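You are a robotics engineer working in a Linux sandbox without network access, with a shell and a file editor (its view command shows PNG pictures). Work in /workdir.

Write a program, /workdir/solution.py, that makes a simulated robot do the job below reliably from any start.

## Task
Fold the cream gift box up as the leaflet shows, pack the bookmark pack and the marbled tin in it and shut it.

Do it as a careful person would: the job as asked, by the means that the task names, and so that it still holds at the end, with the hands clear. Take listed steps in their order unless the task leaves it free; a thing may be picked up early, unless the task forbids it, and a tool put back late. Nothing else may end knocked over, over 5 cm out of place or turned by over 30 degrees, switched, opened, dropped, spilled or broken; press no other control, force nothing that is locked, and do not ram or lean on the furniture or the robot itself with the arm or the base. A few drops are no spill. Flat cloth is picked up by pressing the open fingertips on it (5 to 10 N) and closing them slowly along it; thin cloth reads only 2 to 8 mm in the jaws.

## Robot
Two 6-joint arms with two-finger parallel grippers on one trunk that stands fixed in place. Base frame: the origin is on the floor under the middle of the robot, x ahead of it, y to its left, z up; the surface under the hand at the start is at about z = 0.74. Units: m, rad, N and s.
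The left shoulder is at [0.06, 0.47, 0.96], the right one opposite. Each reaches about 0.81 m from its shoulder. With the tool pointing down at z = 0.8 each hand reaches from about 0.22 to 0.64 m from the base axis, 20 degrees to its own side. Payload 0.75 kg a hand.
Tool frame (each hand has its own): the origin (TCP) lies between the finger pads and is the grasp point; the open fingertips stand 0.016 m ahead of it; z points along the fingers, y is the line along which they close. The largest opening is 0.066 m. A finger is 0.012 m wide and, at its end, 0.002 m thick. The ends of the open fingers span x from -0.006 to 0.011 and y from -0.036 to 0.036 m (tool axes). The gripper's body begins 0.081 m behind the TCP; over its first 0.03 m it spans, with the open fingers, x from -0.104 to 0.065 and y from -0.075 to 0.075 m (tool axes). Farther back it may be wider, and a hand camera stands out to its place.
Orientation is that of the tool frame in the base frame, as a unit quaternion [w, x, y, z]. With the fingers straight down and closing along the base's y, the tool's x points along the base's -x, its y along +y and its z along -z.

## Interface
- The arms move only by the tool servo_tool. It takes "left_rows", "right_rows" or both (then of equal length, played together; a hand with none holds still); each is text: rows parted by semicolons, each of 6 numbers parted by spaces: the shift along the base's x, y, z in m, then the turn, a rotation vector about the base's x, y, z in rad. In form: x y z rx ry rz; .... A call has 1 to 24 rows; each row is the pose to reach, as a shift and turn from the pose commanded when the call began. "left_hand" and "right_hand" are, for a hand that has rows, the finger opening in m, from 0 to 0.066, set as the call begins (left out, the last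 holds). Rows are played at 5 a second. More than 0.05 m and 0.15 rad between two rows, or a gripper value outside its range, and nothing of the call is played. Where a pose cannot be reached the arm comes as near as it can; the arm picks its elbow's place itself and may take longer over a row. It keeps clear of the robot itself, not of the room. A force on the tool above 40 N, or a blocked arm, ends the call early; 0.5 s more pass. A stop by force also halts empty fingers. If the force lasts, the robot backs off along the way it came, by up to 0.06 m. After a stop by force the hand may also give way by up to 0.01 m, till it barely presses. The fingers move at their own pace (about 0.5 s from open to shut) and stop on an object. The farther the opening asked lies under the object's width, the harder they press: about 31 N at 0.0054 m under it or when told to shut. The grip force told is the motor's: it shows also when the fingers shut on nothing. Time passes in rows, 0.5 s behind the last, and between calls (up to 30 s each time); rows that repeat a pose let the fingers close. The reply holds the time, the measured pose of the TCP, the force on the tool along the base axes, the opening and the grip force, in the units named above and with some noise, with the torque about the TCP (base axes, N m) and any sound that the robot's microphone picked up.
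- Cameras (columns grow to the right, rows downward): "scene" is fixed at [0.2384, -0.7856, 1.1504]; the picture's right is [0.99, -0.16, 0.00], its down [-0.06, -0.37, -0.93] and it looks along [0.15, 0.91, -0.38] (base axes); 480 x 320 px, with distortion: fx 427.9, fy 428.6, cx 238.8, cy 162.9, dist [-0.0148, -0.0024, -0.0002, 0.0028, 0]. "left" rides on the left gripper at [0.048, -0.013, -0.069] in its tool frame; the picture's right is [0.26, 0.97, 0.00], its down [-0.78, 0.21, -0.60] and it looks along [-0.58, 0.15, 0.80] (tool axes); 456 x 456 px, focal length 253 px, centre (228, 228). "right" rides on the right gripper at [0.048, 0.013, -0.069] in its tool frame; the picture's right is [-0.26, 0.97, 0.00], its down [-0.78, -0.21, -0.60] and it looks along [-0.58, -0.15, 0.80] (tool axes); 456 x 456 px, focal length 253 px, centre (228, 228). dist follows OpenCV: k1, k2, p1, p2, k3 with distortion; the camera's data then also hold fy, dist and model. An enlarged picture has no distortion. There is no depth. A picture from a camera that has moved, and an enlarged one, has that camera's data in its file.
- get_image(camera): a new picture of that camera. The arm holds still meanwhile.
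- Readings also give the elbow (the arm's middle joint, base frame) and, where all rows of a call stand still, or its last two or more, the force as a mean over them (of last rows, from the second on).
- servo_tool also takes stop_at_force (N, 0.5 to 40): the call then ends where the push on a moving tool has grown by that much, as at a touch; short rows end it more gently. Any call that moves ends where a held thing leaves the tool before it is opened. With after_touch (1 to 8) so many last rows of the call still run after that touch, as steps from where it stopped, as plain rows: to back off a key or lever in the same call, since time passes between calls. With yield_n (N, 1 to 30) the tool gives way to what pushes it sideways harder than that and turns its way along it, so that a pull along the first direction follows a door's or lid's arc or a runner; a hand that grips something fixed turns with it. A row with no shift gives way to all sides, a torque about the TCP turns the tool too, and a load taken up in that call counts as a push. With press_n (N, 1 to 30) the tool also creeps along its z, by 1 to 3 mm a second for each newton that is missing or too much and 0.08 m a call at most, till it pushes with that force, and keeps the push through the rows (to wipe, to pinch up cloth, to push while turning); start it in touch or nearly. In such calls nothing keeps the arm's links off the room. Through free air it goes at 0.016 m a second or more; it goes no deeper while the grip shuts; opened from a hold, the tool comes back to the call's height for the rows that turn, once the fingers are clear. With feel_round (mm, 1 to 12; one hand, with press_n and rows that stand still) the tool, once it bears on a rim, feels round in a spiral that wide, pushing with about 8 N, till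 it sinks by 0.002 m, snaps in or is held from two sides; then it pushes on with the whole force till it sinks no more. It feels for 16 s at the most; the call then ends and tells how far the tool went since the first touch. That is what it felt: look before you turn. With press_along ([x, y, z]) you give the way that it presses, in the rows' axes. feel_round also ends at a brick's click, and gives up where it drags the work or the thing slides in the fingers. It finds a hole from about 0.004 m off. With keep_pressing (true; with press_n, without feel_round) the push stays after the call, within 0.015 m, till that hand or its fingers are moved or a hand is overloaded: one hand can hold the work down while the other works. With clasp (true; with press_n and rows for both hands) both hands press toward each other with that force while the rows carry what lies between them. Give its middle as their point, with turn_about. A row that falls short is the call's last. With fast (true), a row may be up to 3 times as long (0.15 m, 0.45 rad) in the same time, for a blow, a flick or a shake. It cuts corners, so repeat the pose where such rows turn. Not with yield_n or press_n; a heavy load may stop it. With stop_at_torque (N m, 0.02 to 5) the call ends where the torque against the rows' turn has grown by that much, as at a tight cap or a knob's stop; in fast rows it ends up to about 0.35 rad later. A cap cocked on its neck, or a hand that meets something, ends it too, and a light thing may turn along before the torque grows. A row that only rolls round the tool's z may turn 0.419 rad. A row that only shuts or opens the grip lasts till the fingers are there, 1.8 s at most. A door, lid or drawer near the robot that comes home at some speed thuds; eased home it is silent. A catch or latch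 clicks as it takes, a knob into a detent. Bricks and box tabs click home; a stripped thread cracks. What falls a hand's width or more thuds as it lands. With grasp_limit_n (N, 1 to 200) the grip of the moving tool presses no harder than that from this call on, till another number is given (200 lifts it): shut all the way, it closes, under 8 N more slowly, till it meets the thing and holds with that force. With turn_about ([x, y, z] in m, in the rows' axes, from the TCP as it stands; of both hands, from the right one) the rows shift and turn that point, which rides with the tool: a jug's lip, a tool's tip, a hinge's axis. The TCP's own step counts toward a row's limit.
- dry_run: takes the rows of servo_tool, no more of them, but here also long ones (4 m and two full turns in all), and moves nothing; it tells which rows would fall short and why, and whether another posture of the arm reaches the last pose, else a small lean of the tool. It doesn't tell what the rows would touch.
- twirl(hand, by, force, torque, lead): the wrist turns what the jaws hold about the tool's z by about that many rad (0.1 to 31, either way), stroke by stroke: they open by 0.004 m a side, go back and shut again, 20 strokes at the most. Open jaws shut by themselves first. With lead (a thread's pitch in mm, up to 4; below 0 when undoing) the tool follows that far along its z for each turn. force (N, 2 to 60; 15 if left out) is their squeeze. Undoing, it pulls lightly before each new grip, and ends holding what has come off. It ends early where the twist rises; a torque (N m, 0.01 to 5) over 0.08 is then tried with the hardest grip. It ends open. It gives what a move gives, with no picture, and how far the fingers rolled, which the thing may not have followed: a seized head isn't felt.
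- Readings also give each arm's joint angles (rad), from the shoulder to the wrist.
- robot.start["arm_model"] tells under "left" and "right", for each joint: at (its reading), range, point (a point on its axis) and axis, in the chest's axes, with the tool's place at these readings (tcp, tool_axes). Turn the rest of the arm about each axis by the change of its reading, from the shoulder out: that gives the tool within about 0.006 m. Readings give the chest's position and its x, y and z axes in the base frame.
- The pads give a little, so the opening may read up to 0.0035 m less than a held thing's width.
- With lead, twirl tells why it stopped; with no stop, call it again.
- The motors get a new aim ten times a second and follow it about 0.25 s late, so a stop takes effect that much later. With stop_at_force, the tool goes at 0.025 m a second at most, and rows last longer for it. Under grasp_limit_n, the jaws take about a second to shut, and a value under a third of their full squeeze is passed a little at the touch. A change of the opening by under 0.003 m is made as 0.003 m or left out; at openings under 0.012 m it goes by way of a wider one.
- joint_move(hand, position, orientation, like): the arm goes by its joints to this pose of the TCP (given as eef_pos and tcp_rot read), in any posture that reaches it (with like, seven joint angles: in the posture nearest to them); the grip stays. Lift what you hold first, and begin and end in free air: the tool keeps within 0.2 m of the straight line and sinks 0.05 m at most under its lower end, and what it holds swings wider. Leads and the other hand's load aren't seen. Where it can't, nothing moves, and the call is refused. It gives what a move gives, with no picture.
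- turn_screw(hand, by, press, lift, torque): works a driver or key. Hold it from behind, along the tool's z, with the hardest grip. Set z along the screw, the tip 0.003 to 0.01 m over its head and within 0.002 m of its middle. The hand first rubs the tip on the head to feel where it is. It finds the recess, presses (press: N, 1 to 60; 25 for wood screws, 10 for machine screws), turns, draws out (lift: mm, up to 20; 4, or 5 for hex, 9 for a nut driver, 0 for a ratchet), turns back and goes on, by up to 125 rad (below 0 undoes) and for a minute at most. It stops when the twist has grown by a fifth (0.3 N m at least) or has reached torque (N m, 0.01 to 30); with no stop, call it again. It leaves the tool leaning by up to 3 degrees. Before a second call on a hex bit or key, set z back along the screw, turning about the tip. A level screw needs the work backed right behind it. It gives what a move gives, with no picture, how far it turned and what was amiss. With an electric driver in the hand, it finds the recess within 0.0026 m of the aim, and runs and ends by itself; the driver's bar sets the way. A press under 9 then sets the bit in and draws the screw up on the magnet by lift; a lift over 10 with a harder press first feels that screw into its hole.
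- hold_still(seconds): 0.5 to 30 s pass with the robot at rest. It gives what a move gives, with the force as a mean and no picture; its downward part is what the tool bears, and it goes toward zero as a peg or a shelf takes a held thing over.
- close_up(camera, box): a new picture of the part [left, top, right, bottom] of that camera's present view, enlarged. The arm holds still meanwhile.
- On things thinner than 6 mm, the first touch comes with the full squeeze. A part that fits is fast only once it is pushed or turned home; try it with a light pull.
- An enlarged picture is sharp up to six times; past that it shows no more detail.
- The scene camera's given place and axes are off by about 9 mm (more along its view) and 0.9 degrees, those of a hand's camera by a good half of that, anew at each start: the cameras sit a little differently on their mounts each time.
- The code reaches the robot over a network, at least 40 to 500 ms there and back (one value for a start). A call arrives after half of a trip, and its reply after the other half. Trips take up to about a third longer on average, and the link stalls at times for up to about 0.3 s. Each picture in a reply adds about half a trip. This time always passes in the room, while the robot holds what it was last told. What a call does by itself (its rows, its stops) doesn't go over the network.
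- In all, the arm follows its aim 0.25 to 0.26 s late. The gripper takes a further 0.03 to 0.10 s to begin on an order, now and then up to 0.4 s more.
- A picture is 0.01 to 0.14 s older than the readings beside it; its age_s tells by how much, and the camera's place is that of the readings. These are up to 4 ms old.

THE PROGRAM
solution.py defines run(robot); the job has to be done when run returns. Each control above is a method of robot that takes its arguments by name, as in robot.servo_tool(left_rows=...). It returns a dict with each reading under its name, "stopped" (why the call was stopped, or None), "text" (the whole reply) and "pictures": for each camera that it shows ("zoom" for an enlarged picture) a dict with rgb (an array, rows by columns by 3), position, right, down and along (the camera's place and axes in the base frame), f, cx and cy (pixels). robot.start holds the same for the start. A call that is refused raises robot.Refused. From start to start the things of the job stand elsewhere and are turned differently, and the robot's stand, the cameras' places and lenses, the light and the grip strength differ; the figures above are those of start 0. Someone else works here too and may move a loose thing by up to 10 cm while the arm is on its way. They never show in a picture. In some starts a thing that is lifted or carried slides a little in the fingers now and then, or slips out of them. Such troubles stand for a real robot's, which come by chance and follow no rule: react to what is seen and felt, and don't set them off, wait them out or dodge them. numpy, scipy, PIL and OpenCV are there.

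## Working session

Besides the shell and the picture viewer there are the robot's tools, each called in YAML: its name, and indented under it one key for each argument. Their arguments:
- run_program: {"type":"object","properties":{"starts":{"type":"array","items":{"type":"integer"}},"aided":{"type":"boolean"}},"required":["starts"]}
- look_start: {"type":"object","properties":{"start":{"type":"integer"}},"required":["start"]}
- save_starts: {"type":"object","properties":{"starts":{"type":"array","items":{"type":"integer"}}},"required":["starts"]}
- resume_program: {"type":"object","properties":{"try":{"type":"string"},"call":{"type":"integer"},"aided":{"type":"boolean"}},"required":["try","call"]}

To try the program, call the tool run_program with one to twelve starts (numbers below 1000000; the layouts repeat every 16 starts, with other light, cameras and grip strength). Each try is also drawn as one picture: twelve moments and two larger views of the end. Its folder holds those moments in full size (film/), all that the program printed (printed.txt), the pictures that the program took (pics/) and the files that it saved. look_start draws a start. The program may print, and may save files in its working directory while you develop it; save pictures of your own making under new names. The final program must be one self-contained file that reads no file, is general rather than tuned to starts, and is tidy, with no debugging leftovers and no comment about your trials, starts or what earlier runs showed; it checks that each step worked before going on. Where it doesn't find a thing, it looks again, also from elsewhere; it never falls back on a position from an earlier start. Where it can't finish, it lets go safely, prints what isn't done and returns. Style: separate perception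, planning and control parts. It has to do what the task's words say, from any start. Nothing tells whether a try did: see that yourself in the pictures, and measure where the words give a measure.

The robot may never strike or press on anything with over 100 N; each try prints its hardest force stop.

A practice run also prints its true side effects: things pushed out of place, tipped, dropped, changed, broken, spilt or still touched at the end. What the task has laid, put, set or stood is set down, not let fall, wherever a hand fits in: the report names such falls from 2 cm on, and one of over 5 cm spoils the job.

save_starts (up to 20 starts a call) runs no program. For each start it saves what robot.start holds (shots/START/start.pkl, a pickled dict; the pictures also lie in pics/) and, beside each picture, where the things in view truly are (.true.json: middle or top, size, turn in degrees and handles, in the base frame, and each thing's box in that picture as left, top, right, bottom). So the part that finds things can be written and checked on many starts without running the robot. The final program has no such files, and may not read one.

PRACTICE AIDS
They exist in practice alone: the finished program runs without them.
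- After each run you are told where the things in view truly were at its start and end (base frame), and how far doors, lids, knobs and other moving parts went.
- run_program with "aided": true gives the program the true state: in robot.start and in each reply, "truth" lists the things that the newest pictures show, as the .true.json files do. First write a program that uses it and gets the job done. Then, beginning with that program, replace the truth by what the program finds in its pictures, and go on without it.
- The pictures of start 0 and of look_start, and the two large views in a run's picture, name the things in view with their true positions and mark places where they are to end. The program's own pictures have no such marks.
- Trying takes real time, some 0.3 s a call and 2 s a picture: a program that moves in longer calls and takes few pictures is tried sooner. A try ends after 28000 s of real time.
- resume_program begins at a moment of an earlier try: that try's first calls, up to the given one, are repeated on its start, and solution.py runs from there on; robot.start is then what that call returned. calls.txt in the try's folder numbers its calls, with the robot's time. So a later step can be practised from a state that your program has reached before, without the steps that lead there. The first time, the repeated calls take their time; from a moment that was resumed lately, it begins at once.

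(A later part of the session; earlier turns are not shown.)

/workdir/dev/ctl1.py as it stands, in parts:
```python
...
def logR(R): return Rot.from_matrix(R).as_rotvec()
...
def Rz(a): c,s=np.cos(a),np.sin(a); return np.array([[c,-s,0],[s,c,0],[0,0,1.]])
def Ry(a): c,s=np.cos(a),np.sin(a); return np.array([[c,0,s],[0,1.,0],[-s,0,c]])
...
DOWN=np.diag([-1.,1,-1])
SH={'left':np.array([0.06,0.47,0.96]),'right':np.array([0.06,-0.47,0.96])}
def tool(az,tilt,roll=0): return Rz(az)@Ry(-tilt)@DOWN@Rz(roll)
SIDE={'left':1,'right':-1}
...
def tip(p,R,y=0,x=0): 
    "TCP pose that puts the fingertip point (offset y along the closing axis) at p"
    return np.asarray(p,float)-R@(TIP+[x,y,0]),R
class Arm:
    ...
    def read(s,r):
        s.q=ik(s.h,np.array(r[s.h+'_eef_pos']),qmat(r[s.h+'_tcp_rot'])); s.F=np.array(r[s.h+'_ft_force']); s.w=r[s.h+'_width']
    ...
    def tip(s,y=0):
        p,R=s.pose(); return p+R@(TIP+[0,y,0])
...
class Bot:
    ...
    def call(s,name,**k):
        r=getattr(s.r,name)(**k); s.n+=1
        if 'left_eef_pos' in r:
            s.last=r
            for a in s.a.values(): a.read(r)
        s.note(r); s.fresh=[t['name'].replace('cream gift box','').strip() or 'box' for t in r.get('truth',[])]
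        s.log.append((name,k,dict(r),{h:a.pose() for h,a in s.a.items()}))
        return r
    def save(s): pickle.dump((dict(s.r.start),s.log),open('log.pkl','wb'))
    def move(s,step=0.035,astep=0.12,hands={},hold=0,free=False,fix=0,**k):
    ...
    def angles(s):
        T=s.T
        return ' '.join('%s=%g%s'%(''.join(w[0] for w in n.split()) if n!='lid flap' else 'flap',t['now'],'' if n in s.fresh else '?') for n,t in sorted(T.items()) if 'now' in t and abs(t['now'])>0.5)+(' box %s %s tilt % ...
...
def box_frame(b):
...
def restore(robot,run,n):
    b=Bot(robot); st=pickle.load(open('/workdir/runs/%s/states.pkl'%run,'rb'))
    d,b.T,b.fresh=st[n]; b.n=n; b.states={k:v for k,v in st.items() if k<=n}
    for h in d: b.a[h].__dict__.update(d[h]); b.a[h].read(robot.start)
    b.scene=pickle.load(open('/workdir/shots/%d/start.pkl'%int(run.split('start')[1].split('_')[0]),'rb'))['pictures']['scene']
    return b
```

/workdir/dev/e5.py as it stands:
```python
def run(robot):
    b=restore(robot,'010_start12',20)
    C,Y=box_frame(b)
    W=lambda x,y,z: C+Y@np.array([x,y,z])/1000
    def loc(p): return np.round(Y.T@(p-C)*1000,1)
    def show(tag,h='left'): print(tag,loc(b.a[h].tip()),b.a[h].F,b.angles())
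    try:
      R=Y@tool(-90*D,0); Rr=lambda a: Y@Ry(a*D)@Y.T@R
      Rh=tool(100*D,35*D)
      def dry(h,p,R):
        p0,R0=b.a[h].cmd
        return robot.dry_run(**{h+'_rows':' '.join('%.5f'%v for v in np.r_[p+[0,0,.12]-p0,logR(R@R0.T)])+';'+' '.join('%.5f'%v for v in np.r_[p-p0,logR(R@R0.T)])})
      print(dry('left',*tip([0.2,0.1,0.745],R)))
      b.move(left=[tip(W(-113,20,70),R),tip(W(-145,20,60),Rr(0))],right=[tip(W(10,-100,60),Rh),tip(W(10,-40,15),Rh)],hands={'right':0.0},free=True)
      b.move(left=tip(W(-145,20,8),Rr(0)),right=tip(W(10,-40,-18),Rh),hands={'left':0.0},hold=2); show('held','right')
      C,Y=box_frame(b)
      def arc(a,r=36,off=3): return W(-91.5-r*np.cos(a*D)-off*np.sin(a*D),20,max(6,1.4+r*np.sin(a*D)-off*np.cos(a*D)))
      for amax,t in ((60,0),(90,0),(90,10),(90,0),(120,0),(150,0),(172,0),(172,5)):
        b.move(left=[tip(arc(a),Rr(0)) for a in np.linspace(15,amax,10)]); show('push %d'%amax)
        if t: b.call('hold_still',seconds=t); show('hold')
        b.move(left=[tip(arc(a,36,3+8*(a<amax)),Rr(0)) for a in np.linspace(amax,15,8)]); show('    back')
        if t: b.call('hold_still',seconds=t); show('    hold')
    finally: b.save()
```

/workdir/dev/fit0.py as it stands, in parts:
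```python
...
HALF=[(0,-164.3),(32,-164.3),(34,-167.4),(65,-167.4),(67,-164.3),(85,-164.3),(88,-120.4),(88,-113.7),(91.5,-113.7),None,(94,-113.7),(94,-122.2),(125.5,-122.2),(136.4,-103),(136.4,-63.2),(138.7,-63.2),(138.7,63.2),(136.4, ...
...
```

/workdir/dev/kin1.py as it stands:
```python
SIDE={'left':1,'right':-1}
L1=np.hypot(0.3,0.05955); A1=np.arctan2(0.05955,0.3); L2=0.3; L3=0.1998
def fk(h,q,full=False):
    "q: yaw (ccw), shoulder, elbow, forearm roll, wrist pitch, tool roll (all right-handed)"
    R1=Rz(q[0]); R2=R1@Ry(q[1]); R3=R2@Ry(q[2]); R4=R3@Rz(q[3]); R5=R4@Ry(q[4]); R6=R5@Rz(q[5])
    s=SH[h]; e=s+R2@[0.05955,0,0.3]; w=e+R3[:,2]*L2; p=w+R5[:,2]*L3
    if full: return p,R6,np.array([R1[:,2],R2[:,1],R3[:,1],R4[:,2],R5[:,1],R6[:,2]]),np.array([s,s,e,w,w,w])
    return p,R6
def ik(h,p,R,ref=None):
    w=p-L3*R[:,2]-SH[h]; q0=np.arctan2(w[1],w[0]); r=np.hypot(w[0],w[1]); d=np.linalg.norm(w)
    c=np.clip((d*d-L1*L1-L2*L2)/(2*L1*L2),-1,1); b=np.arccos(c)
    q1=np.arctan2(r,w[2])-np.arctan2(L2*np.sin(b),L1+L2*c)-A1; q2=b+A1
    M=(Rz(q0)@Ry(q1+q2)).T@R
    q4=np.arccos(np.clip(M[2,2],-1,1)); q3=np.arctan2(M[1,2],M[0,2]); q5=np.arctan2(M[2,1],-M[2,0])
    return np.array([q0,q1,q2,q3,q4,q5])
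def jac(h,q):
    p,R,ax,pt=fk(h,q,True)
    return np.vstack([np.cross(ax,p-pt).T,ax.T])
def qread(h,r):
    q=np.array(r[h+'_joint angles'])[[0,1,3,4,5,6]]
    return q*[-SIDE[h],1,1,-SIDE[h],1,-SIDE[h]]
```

resume_program:
  try: "010_start12"
  call: 20
  aided: true

```text
start 12: the program ran to its end; ended at 103 s after 23 calls; force stops 0; side effects: keepsake is still touched; keepsake left side is still touched; picture: runs/012_start12/film.png
truly, at the start (base frame, m): cream gift box middle [0.387, 0.029, 0.741], turned 2.0 degrees; bookmark pack middle [0.295, -0.261, 0.749], turned -161.0 degrees; cream gift box inside top [0.387, 0.031, 0.743], turned 2.0 degrees; marbled tin middle [0.39, -0.251, 0.75], turned 44.0 degrees; cream gift box back wall middle [0.384, 0.119, 0.741], turned to -0.0 degrees (shut 90.0, open 0.0); cream gift box left back ear middle [0.269, 0.115, 0.741], turned to 0.0 degrees (shut 90.0, open 0.0); cream gift box left side middle [0.272, 0.026, 0.741], turned to 0.0 degrees (shut 90.0, open 0.0); cream gift box lid middle [0.382, 0.204, 0.741], turned to -0.0 degrees (shut 90.0, open 0.0); cream gift box left lid wing middle [0.277, 0.204, 0.741], turned to 0.0 degrees (shut 90.0, open 0.0); cream gift box front wall middle [0.389, -0.061, 0.741], turned to -0.0 degrees (shut 90.0, open 0.0); cream gift box right back ear middle [0.499, 0.122, 0.741], turned to 0.0 degrees (shut 90.0, open 0.0); cream gift box left front ear middle [0.274, -0.067, 0.741], turned to -0.0 degrees (shut 90.0, open 0.0); cream gift box right side middle [0.502, 0.032, 0.741], turned to 0.0 degrees (shut 90.0, open 0.0); cream gift box inner wall middle [0.391, -0.115, 0.741], turned to 0.0 degrees (shut 90.0, open 0.0);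 cream gift box wall top middle [0.39, -0.088, 0.741], turned to -0.0 degrees (shut 90.0, open 0.0); cream gift box right lid wing middle [0.486, 0.21, 0.741], turned to 0.0 degrees (shut 90.0, open 0.0)
truly, at the end (base frame, m): cream gift box middle [0.411, 0.036, 0.741], turned 4.0 degrees; bookmark pack middle [0.295, -0.261, 0.749], turned -161.0 degrees; cream gift box inside top [0.411, 0.038, 0.743], turned 4.0 degrees; marbled tin middle [0.39, -0.251, 0.75], turned 44.0 degrees; cream gift box left side middle [0.296, 0.029, 0.743], turned to 4.7 degrees (shut 90.0, open 0.0); cream gift box front wall middle [0.417, -0.054, 0.742], turned to 0.3 degrees (shut 90.0, open 0.0); cream gift box wall top middle [0.419, -0.08, 0.742], turned to -0.0 degrees (shut 90.0, open 0.0); cream gift box left back ear middle [0.291, 0.119, 0.743], turned to 0.1 degrees (shut 90.0, open 0.0); cream gift box inner wall middle [0.42, -0.107, 0.742], turned to -0.0 degrees (shut 90.0, open 0.0); cream gift box left front ear middle [0.302, -0.063, 0.743], turned to -0.0 degrees (shut 90.0, open 0.0); cream gift box right front ear middle [0.532, -0.049, 0.742], turned to 0.3 degrees (shut 90.0, open 0.0); cream gift box right side middle [0.526, 0.044, 0.742], turned to 0.2 degrees (shut 90.0, open 0.0); cream gift box back wall middle [0.406, 0.127, 0.741], turned to 0.0 degrees (shut 90.0, open 0.0); cream gift box left lid wing middle [0.296, 0.208, 0.742], turned to 0.1 degrees (shut 90.0, open 0.0); cream gift box right back ear middle [0.52, 0.133, 0.742], turned to 0.2 degrees (shut 90.0, open 0.0); cream gift box lid middle [0.4, 0.211, 0.741], turned to -0.0 degrees (shut 90.0, open 0.0)
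truly, parts that move: cream gift box back wall turns from 90 (shut) to 0 (open) degrees: -0 at the start, -0 to 0.1 on the way, 0 at the end; cream gift box left back ear turns from 90 (shut) to 0 (open) degrees: 0 at the start, 0 to 0.2 on the way, 0.1 at the end; cream gift box left side turns from 90 (shut) to 0 (open) degrees: 0 at the start, 0 to 19.2 on the way, 4.7 at the end; cream gift box lid turns from 90 (shut) to 0 (open) degrees: -0 at the start, -0.1 to -0 on the way, -0 at the end; cream gift box left lid wing turns from 90 (shut) to 0 (open) degrees: 0 at the start, 0 to 0.2 on the way, 0.1 at the end; cream gift box front wall turns from 90 (shut) to 0 (open) degrees: -0 at the start, -0 to 0.4 on the way, 0.3 at the end; cream gift box right back ear turns from 90 (shut) to 0 (open) degrees: 0 at the start, 0 to 0.2 on the way, 0.2 at the end; cream gift box left front ear turns from 90 (shut) to 0 (open) degrees: -0 at the start, -0 to -0 on the way, -0 at the end
es': 'turns', 'axis': [0.05, -1.0, 0.0], 'pivot': [0.494, 0.029, 0.741], 'now': 0.1, 'shut_open': [90.0, 0.0]}, {'name': 'cream gift box right back ear', 'centre': [0.513, 0.12, 0.742], 'handles': [[0.507, 0.14, 0.742]], 'moves': 'turns', 'axis': [1.0, 0.05, 0.0], 'pivot': [0.515, 0.094, 0.742], 'now': 0.1, 'shut_open': [90.0, 0.0]}, {'name': 'cream gift box right front ear', 'centre': [0.522, -0.062, 0.742], 'handles': [[0.519, -0.085, 0.742]], 'moves': 'turns', 'axis': [-1.0, -0.05, 0.0], 'pivot': [0.522, -0.032, 0.742], 'now': 0.3, 'shut_open': [90.0, 0.0]}], 'pictures': {}}
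held [ 18.3 -29.9   6.8] [ -9.9 -11.7  23.4] ls=8.5 box [0.409, 0.034, 0.741] 3.0 tilt 0
push 60 [-111.7   19.9   32.4] [ 0.2 -0.3 -6.4] ls=15 box [0.41, 0.034, 0.741] 3.0 tilt 0
    back [-127.6   19.8    6.4] [ 1.9 -1.3  5.3] ls=6.9 box [0.41, 0.034, 0.741] 3.0 tilt 0
push 90 [-94.3  20.5  37.2] [-5.6  9.8  2.3] ls=14.8 box [0.41, 0.034, 0.741] 3.0 tilt 0
    back [-127.5   20.3    6.8] [ 0.1 -2.1  4.8] ls=7 box [0.41, 0.035, 0.741] 3.0 tilt 0
push 90 [-94.9  20.9  37.1] [-6.   9.3  1. ] ls=14.8 box [0.41, 0.035, 0.741] 3.0 tilt 0
hold [-94.3  20.4  37.3] [-2.7  4.8  1.3] ls=14.8 box [0.41, 0.035, 0.741] 3.0 tilt 0
    back [-127.2   20.7    6.5] [ 1.3 -2.2  5.6] ls=7.1 box [0.411, 0.035, 0.741] 3.0 tilt 0
    hold [-127.    20.9    5.3] [-0.2  1.1  5.2] ls=5 box [0.411, 0.036, 0.741] 4.0 tilt 0
push 90 [-94.5  21.8  37.3] [-5.8  9.8  1.8] ls=13.1 box [0.411, 0.036, 0.741] 4.0 tilt 0
    back [-127.    20.4    6.9] [ 2.4 -2.1  3.6] ls=7.4 box [0.411, 0.036, 0.741] 4.0 tilt 0
push 120 [-75.1  21.8  33.7] [-5.5  9.3  0.5] ls=13 box [0.411, 0.036, 0.741] 4.0 tilt 0
    back [-127.5   21.2    6.4] [ 0.7 -1.4  5.4] ls=6.5 box [0.411, 0.036, 0.741] 4.0 tilt 0
push 150 [-61.9  19.7  21.7] [-4.8  8.5  3.3] ls=13.1 box [0.411, 0.036, 0.741] 4.0 tilt 0
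    back [-127.8   20.2    6.4] [ 0.4 -1.4  5.7] ls=6.4 box [0.411, 0.036, 0.741] 4.0 tilt 0
push 172 [-56.   20.7  10.2] [-6.3  8.9  3.6] ls=13.1 box [0.411, 0.036, 0.741] 4.0 tilt 0
    back [-128.2   21.1    7.1] [ 0.2 -1.   5. ] ls=7.2 box [0.411, 0.036, 0.741] 4.0 tilt 0
push 172 [-54.9  19.4   9.5] [-5.2  6.6  3.7] ls=13.1 box [0.411, 0.036, 0.741] 4.0 tilt 0
hold [-54.5  18.5   9.2] [-3.5  6.   2.8] ls=13.1 box [0.411, 0.036, 0.741] 4.0 tilt 0
    back [-126.9   20.3    7. ] [ 0.8 -1.   4.9] ls=7.1 box [0.411, 0.036, 0.741] 4.0 tilt 0
    hold [-127.3   20.6    5.3] [ 1.3 -1.3  4.5] ls=4.7 box [0.411, 0.036, 0.741] 4.0 tilt 0
calls 42
```

```bash
cd /workdir; python3 - <<'E'
s=open('dev/e5.py').read()
s=s.replace("hands={'right':0.0},free=True","hands={'right':0.0,'left':0.0},free=True").replace("      print(dry('left',*tip([0.2,0.1,0.745],R)))\n","")
s=s.replace("W(10,-40,-18)","W(10,-45,-12)").replace("print(tag,loc(b.a[h].tip()),b.a[h].F,b.angles())","print(tag,loc(b.a[h].tip()),b.angles())")
s=s.replace("tip(W(-113,20,70),R),tip(W(-145,20,60)","tip(W(-113,20,70),R),tip(W(-145,20,90),R),tip(W(-145,20,60)")
open('dev/e5.py','w').write(s)
E
cat dev/ctl1.py dev/e5.py > solution.py
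```

```text
(no output)
```

resume_program:
  try: "010_start12"
  call: 20
  aided: true

```text
start 12: the program ran to its end; ended at 104 s after 22 calls; force stops 0; side effects: keepsake is still touched; picture: runs/013_start12/film.png
truly, at the start (base frame, m): cream gift box middle [0.387, 0.029, 0.741], turned 2.0 degrees; bookmark pack middle [0.295, -0.261, 0.749], turned -161.0 degrees; cream gift box inside top [0.387, 0.031, 0.743], turned 2.0 degrees; marbled tin middle [0.39, -0.251, 0.75], turned 44.0 degrees; cream gift box back wall middle [0.384, 0.119, 0.741], turned to -0.0 degrees (shut 90.0, open 0.0); cream gift box left back ear middle [0.269, 0.115, 0.741], turned to 0.0 degrees (shut 90.0, open 0.0); cream gift box left side middle [0.272, 0.026, 0.741], turned to 0.0 degrees (shut 90.0, open 0.0); cream gift box lid middle [0.382, 0.204, 0.741], turned to -0.0 degrees (shut 90.0, open 0.0); cream gift box left lid wing middle [0.277, 0.204, 0.741], turned to 0.0 degrees (shut 90.0, open 0.0); cream gift box front wall middle [0.389, -0.061, 0.741], turned to -0.0 degrees (shut 90.0, open 0.0); cream gift box right back ear middle [0.499, 0.122, 0.741], turned to 0.0 degrees (shut 90.0, open 0.0); cream gift box left front ear middle [0.274, -0.067, 0.741], turned to -0.0 degrees (shut 90.0, open 0.0); cream gift box right side middle [0.502, 0.032, 0.741], turned to 0.0 degrees (shut 90.0, open 0.0); cream gift box inner wall middle [0.391, -0.115, 0.741], turned to 0.0 degrees (shut 90.0, open 0.0); cream gift box wall top middle [0.39, -0.088, 0.741], turned to -0.0 degrees (shut 90.0, open 0.0); cream gift box right lid wing middle [0.486, 0.21, 0.741], turned to 0.0 degrees (shut 90.0, open 0.0)
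truly, at the end (base frame, m): cream gift box middle [0.41, 0.026, 0.741], turned 4.0 degrees; bookmark pack middle [0.295, -0.261, 0.749], turned -161.0 degrees; cream gift box inside top [0.41, 0.028, 0.743], turned 4.0 degrees; marbled tin middle [0.39, -0.251, 0.75], turned 44.0 degrees; cream gift box front wall middle [0.416, -0.064, 0.742], turned to 0.1 degrees (shut 90.0, open 0.0); cream gift box left side middle [0.319, 0.02, 0.765], turned to 90.5 degrees (shut 90.0, open 0.0); cream gift box left back ear middle [0.299, 0.104, 0.765], turned to -32.0 degrees (shut 90.0, open 0.0); cream gift box wall top middle [0.418, -0.091, 0.742], turned to -0.0 degrees (shut 90.0, open 0.0); cream gift box inner wall middle [0.42, -0.117, 0.742], turned to -0.0 degrees (shut 90.0, open 0.0); cream gift box left front ear middle [0.309, -0.069, 0.765], turned to -32.0 degrees (shut 90.0, open 0.0); cream gift box right front ear middle [0.531, -0.058, 0.742], turned to 0.3 degrees (shut 90.0, open 0.0); cream gift box right side middle [0.525, 0.034, 0.742], turned to 0.1 degrees (shut 90.0, open 0.0); cream gift box back wall middle [0.404, 0.116, 0.742], turned to 0.0 degrees (shut 90.0, open 0.0); cream gift box left lid wing middle [0.294, 0.197, 0.742], turned to 0.1 degrees (shut 90.0, open 0.0); cream gift box right back ear middle [0.519, 0.123, 0.742], turned to 0.2 degrees (shut 90.0, open 0.0); cream gift box lid middle [0.398, 0.201, 0.742], turned to -0.0 degrees (shut 90.0, open 0.0)
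truly, parts that move: cream gift box back wall turns from 90 (shut) to 0 (open) degrees: -0 at the start, -0 to 0.1 on the way, 0 at the end; cream gift box left back ear turns from 90 (shut) to 0 (open) degrees: 0 at the start, -64.8 to 0.2 on the way, -32 at the end; cream gift box left side turns from 90 (shut) to 0 (open) degrees: 0 at the start, 0 to 156.7 on the way, 90.5 at the end; cream gift box lid turns from 90 (shut) to 0 (open) degrees: -0 at the start, -0.1 to -0 on the way, -0 at the end; cream gift box left lid wing turns from 90 (shut) to 0 (open) degrees: 0 at the start, 0 to 0.1 on the way, 0.1 at the end; cream gift box front wall turns from 90 (shut) to 0 (open) degrees: -0 at the start, -0 to 0.2 on the way, 0.1 at the end; cream gift box right back ear turns from 90 (shut) to 0 (open) degrees: 0 at the start, 0 to 0.2 on the way, 0.2 at the end; cream gift box left front ear turns from 90 (shut) to 0 (open) degrees: -0 at the start, -64.9 to -0 on the way, -32 at the end
held [ 12.6 -37.8   6.8] ls=15.4 box [0.405, 0.027, 0.741] 3.0 tilt 0
push 60 [-125.1   19.7   28.8] ls=46.9 box [0.407, 0.027, 0.741] 3.0 tilt 0
    back [-137.9   18.8    5.2] ls=13.7 box [0.407, 0.027, 0.741] 3.0 tilt 0
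push 90 [-107.4   17.9   39.3] ls=71 box [0.408, 0.026, 0.741] 4.0 tilt 0
    back [-137.1   17.1    6.1] ls=14.9 box [0.408, 0.026, 0.741] 4.0 tilt 0
push 90 [-106.5   17.6   39.5] ls=71.9 box [0.408, 0.026, 0.741] 4.0 tilt 0
hold [-103.7   17.1   40.1] ls=74.9 box [0.409, 0.026, 0.741] 4.0 tilt 0
    back [-136.2   16.7    6.7] ls=15.9 box [0.409, 0.026, 0.741] 4.0 tilt 0
    hold [-136.2   17.2    4.5] ls=13.5 box [0.409, 0.026, 0.741] 4.0 tilt 0
push 90 [-105.7   17.8   39.1] ls=71.7 box [0.409, 0.026, 0.741] 4.0 tilt 0
    back [-135.4   17.3    6.8] ls=16.3 box [0.409, 0.026, 0.741] 4.0 tilt 0
push 120 [-79.3  17.2  37.6] ls=106 box [0.409, 0.026, 0.741] 4.0 tilt 0
    back [-135.7   18.3    6.7] ls=20 box [0.409, 0.026, 0.741] 4.0 tilt 0
push 150 [-68.8  15.6  23.7] ls=132.1 box [0.409, 0.026, 0.741] 4.0 tilt 0
    back [-127.5   20.7    4.7] ls=66.9 box [0.409, 0.026, 0.741] 4.0 tilt 0
push 172 [-63.4  17.2  20.4] lbe=-12.4 lfe=-12.4 ls=142.1 box [0.41, 0.026, 0.741] 4.0 tilt 0
    back [-128.1   21.2    5.6] lbe=-6.4 lfe=-6.3 ls=73.4 box [0.41, 0.026, 0.741] 4.0 tilt 0
push 172 [-62.3  16.9  19.4] lbe=-19.9 lfe=-19.9 ls=144.6 box [0.41, 0.026, 0.741] 4.0 tilt 0
hold [-59.1  16.7  14.1] lbe=-64.8 lfe=-64.9 ls=156.7 box [0.41, 0.026, 0.741] 4.0 tilt 0
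    back [-128.2   20.4    5.5] lbe=-32 lfe=-32 ls=90.5 box [0.41, 0.026, 0.741] 4.0 tilt 0
    hold [-128.3   21.6    3.4] lbe=-32 lfe=-32 ls=90.5 box [0.41, 0.026, 0.741] 4.0 tilt 0
calls 42
```

```bash
cd /workdir; cat > dev/e5.py <<'E'
def run(robot):
    b=restore(robot,'010_start12',20)
    C,Y=box_frame(b)
    W=lambda x,y,z: C+Y@np.array([x,y,z])/1000
    def loc(p): return np.round(Y.T@(p-C)*1000,1)
    def show(tag,h='left'): print(tag,b.last['time'],loc(b.a[h].tip()),b.angles()[:-38])
    try:
      R=Y@tool(-90*D,0); Rr=lambda a: Y@Ry(a*D)@Y.T@R
      Rh=tool(100*D,35*D)
      b.move(left=[tip(W(-113,20,70),R),tip(W(-147,20,90),R),tip(W(-147,20,60),Rr(0))],right=[tip(W(10,-100,60),Rh),tip(W(10,-45,15),Rh)],hands={'right':0.0,'left':0},free=True)
      b.move(left=tip(W(-147,20,8),Rr(0)),right=tip(W(10,-45,-12),Rh),hold=2); show('held','right')
      C,Y=box_frame(b)
      def arc(a,r=36,off=3): return W(-91.5-r*np.cos(a*D)-off*np.sin(a*D),20,max(6,1.4+r*np.sin(a*D)-off*np.cos(a*D)))
      first=True
      for amax,t in ((100,0),(100,0),(100,5),(100,30),(100,90),(120,0),(120,30),(135,0),(135,30)):
        if first: b.move(left=[tip(arc(a),R) for a in np.linspace(15,amax,10)])
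        else: b.move(left=[tip(W(-145,20,18),R)]+[tip(arc(a),R) for a in np.linspace(50,amax,6)])
        first=False
        show('push %d'%amax)
        for k in range(0,t,30): b.call('hold_still',seconds=min(t,30)); show('hold')
        b.move(left=[tip(arc(a,40,3),R) for a in np.linspace(amax,90,3)]+[tip(W(-150,20,42),R)]); show('    back')
        if t==90: b.call('hold_still',seconds=30); show('    hold')
    finally: b.save()
E
cat dev/ctl1.py dev/e5.py > solution.py
```

```text
(no output)
```

resume_program:
  try: "010_start12"
  call: 20
  aided: true

```text
start 12: the program ran to its end; ended at 285 s after 28 calls; force stops 0; side effects: keepsake is still touched; picture: runs/014_start12/film.png
truly, at the start (base frame, m): cream gift box middle [0.387, 0.029, 0.741], turned 2.0 degrees; bookmark pack middle [0.295, -0.261, 0.749], turned -161.0 degrees; cream gift box inside top [0.387, 0.031, 0.743], turned 2.0 degrees; marbled tin middle [0.39, -0.251, 0.75], turned 44.0 degrees; cream gift box back wall middle [0.384, 0.119, 0.741], turned to -0.0 degrees (shut 90.0, open 0.0); cream gift box left back ear middle [0.269, 0.115, 0.741], turned to 0.0 degrees (shut 90.0, open 0.0); cream gift box left side middle [0.272, 0.026, 0.741], turned to 0.0 degrees (shut 90.0, open 0.0); cream gift box lid middle [0.382, 0.204, 0.741], turned to -0.0 degrees (shut 90.0, open 0.0); cream gift box left lid wing middle [0.277, 0.204, 0.741], turned to 0.0 degrees (shut 90.0, open 0.0); cream gift box front wall middle [0.389, -0.061, 0.741], turned to -0.0 degrees (shut 90.0, open 0.0); cream gift box right back ear middle [0.499, 0.122, 0.741], turned to 0.0 degrees (shut 90.0, open 0.0); cream gift box left front ear middle [0.274, -0.067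, 0.741], turned to -0.0 degrees (shut 90.0, open 0.0); cream gift box right side middle [0.502, 0.032, 0.741], turned to 0.0 degrees (shut 90.0, open 0.0); cream gift box inner wall middle [0.391, -0.115, 0.741], turned to 0.0 degrees (shut 90.0, open 0.0); cream gift box wall top middle [0.39, -0.088, 0.741], turned to -0.0 degrees (shut 90.0, open 0.0); cream gift box right lid wing middle [0.486, 0.21, 0.741], turned to 0.0 degrees (shut 90.0, open 0.0)
truly, at the end (base frame, m): cream gift box middle [0.414, 0.033, 0.741], turned 3.0 degrees; bookmark pack middle [0.295, -0.261, 0.749], turned -161.0 degrees; cream gift box inside top [0.414, 0.035, 0.743], turned 3.0 degrees; marbled tin middle [0.39, -0.251, 0.75], turned 44.0 degrees; cream gift box front wall middle [0.418, -0.057, 0.742], turned to 0.1 degrees (shut 90.0, open 0.0); cream gift box wall top middle [0.42, -0.084, 0.742], turned to -0.0 degrees (shut 90.0, open 0.0); cream gift box left side middle [0.314, 0.028, 0.764], turned to 69.4 degrees (shut 90.0, open 0.0); cream gift box inner wall middle [0.421, -0.11, 0.742], turned to -0.0 degrees (shut 90.0, open 0.0); cream gift box left back ear middle [0.31, 0.117, 0.763], turned to 0.1 degrees (shut 90.0, open 0.0); cream gift box right front ear middle [0.533, -0.053, 0.742], turned to 0.2 degrees (shut 90.0, open 0.0); cream gift box left front ear middle [0.319, -0.064, 0.764], turned to -0.0 degrees (shut 90.0, open 0.0); cream gift box right side middle [0.529, 0.039, 0.742], turned to 0.1 degrees (shut 90.0, open 0.0); cream gift box back wall middle [0.409, 0.123, 0.741], turned to 0.0 degrees (shut 90.0, open 0.0); cream gift box right back ear middle [0.524, 0.128, 0.742], turned to 0.1 degrees (shut 90.0, open 0.0); cream gift box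 lid middle [0.405, 0.208, 0.742], turned to -0.0 degrees (shut 90.0, open 0.0); cream gift box right lid wing middle [0.509, 0.216, 0.742], turned to -0.0 degrees (shut 90.0, open 0.0)
truly, parts that move: cream gift box back wall turns from 90 (shut) to 0 (open) degrees: -0 at the start, -0 to 0.1 on the way, 0 at the end; cream gift box left back ear turns from 90 (shut) to 0 (open) degrees: 0 at the start, 0 to 0.2 on the way, 0.1 at the end; cream gift box left side turns from 90 (shut) to 0 (open) degrees: 0 at the start, 0 to 117.7 on the way, 69.4 at the end; cream gift box lid turns from 90 (shut) to 0 (open) degrees: -0 at the start, -0.1 to -0 on the way, -0 at the end; cream gift box left lid wing turns from 90 (shut) to 0 (open) degrees: 0 at the start, 0 to 0.1 on the way, 0.1 at the end; cream gift box front wall turns from 90 (shut) to 0 (open) degrees: -0 at the start, -0 to 0.3 on the way, 0.1 at the end; cream gift box right back ear turns from 90 (shut) to 0 (open) degrees: 0 at the start, 0 to 0.2 on the way, 0.1 at the end; cream gift box left front ear turns from 90 (shut) to 0 (open) degrees: -0 at the start, -0 to -0 on the way, -0 at the end
held 32.6 [ 15.6 -37.8   6.8] ls=19.
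push 100 35.2 [-92.2  19.   40.6] ls=91
    back 36.8 [-150.6   18.1   43.2] ls=44
push 100 38.8 [-93.7  18.3  40.5] ls=88
    back 40.4 [-150.3   18.4   43. ] ls=46.
push 100 42.4 [-93.1  17.8  41.4] ls=88.
hold 48.0 [-92.1  17.8  41.4] ls=89.
    back 49.6 [-149.4   20.2   43.6] ls=50.
push 100 51.7 [-91.4  18.2  40.5] ls=90.
hold 82.2 [-89.5  17.9  39.8] ls=92.
    back 83.8 [-151.1   18.7   43.5] ls=53.
push 100 86.0 [-91.5  17.2  40.8] ls=89.
hold 116.6 [-89.9  16.9  40.4] ls=90.
hold 147.2 [-89.8  16.8  39.9] ls=90.
hold 177.7 [-90.1  16.8  39.6] ls=90.
    back 179.4 [-150.6   19.6   42.8] ls=53.
    hold 210.0 [-150.    19.5   46.3] ls=53.
push 120 212.0 [-79.5  18.1  36.8] ls=104.
    back 213.6 [-149.4   19.7   42.5] ls=56.
push 120 215.6 [-79.8  16.8  37. ] ls=104.
hold 246.1 [-78.   17.   36.3] ls=106.
    back 247.7 [-150.6   18.5   42.4] ls=62.
push 135 249.7 [-73.9  17.9  30.6] ls=115.
    back 251.3 [-149.7   19.1   42.4] ls=64.
push 135 253.2 [-73.4  18.6  29.9] ls=116.
hold 283.8 [-73.   18.2  28.8] ls=117.
    back 285.4 [-150.7   18.7   43.6] ls=69.
calls 48
```

```bash
cd /workdir
cat > dev/e6.py <<'E'
def run(robot):
    b=Bot(robot)
    T=b.T; c=np.array(T['box']['centre']); 
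    try:
        for dz,tl,dy,da in ((1.02,-22,0.20,0),(1.02,-5,0.28,45)):
            g={}
            for h in SH:
                sg=SIDE[h]; p=np.array([0.36,sg*dy,dz]); g[h]=(p,tool(-sg*(30-da)*D,tl*D))
            b.move(free=True,**g)
            for h in SH: b.call('get_image',camera=h)
        b.call('get_image',camera='scene')
        def dry(h,p,R):
            p0,R0=b.a[h].cmd
            t=robot.dry_run(**{h+'_rows':' '.join('%.5f'%v for v in np.r_[np.array([.4,p[1],p[2]])-p0,logR(R@R0.T)])+';'+' '.join('%.5f'%v for v in np.r_[p-p0,logR(R@R0.T)])})['text']
            return t
        if abs(c[0]-0.387)<.002 and abs(c[1]-.029)<.002:
          for z,R,n in ((0.745,tool(-90*D,0),'y along x'),(0.745,tool(180*D,0,0),'cam mount to robot'),(0.745,tool(-90*D,0)@Rz(np.pi/2),'small cam'),(0.745,Ry(-20*D)@tool(-90*D,0),'tilt20'),(0.745,Ry(-40*D)@tool(-90*D,0),'tilt40'),(0.80,tool(-90*D,0),'high')):
            for y in (0.1,0.3):
              print(n,y,dry('left',*tip([0.1,y,z],R))[:330].replace('\n',' | '))
    finally: b.save()
E
cat dev/ctl1.py dev/e6.py > solution.py
```

```text
(no output)
```

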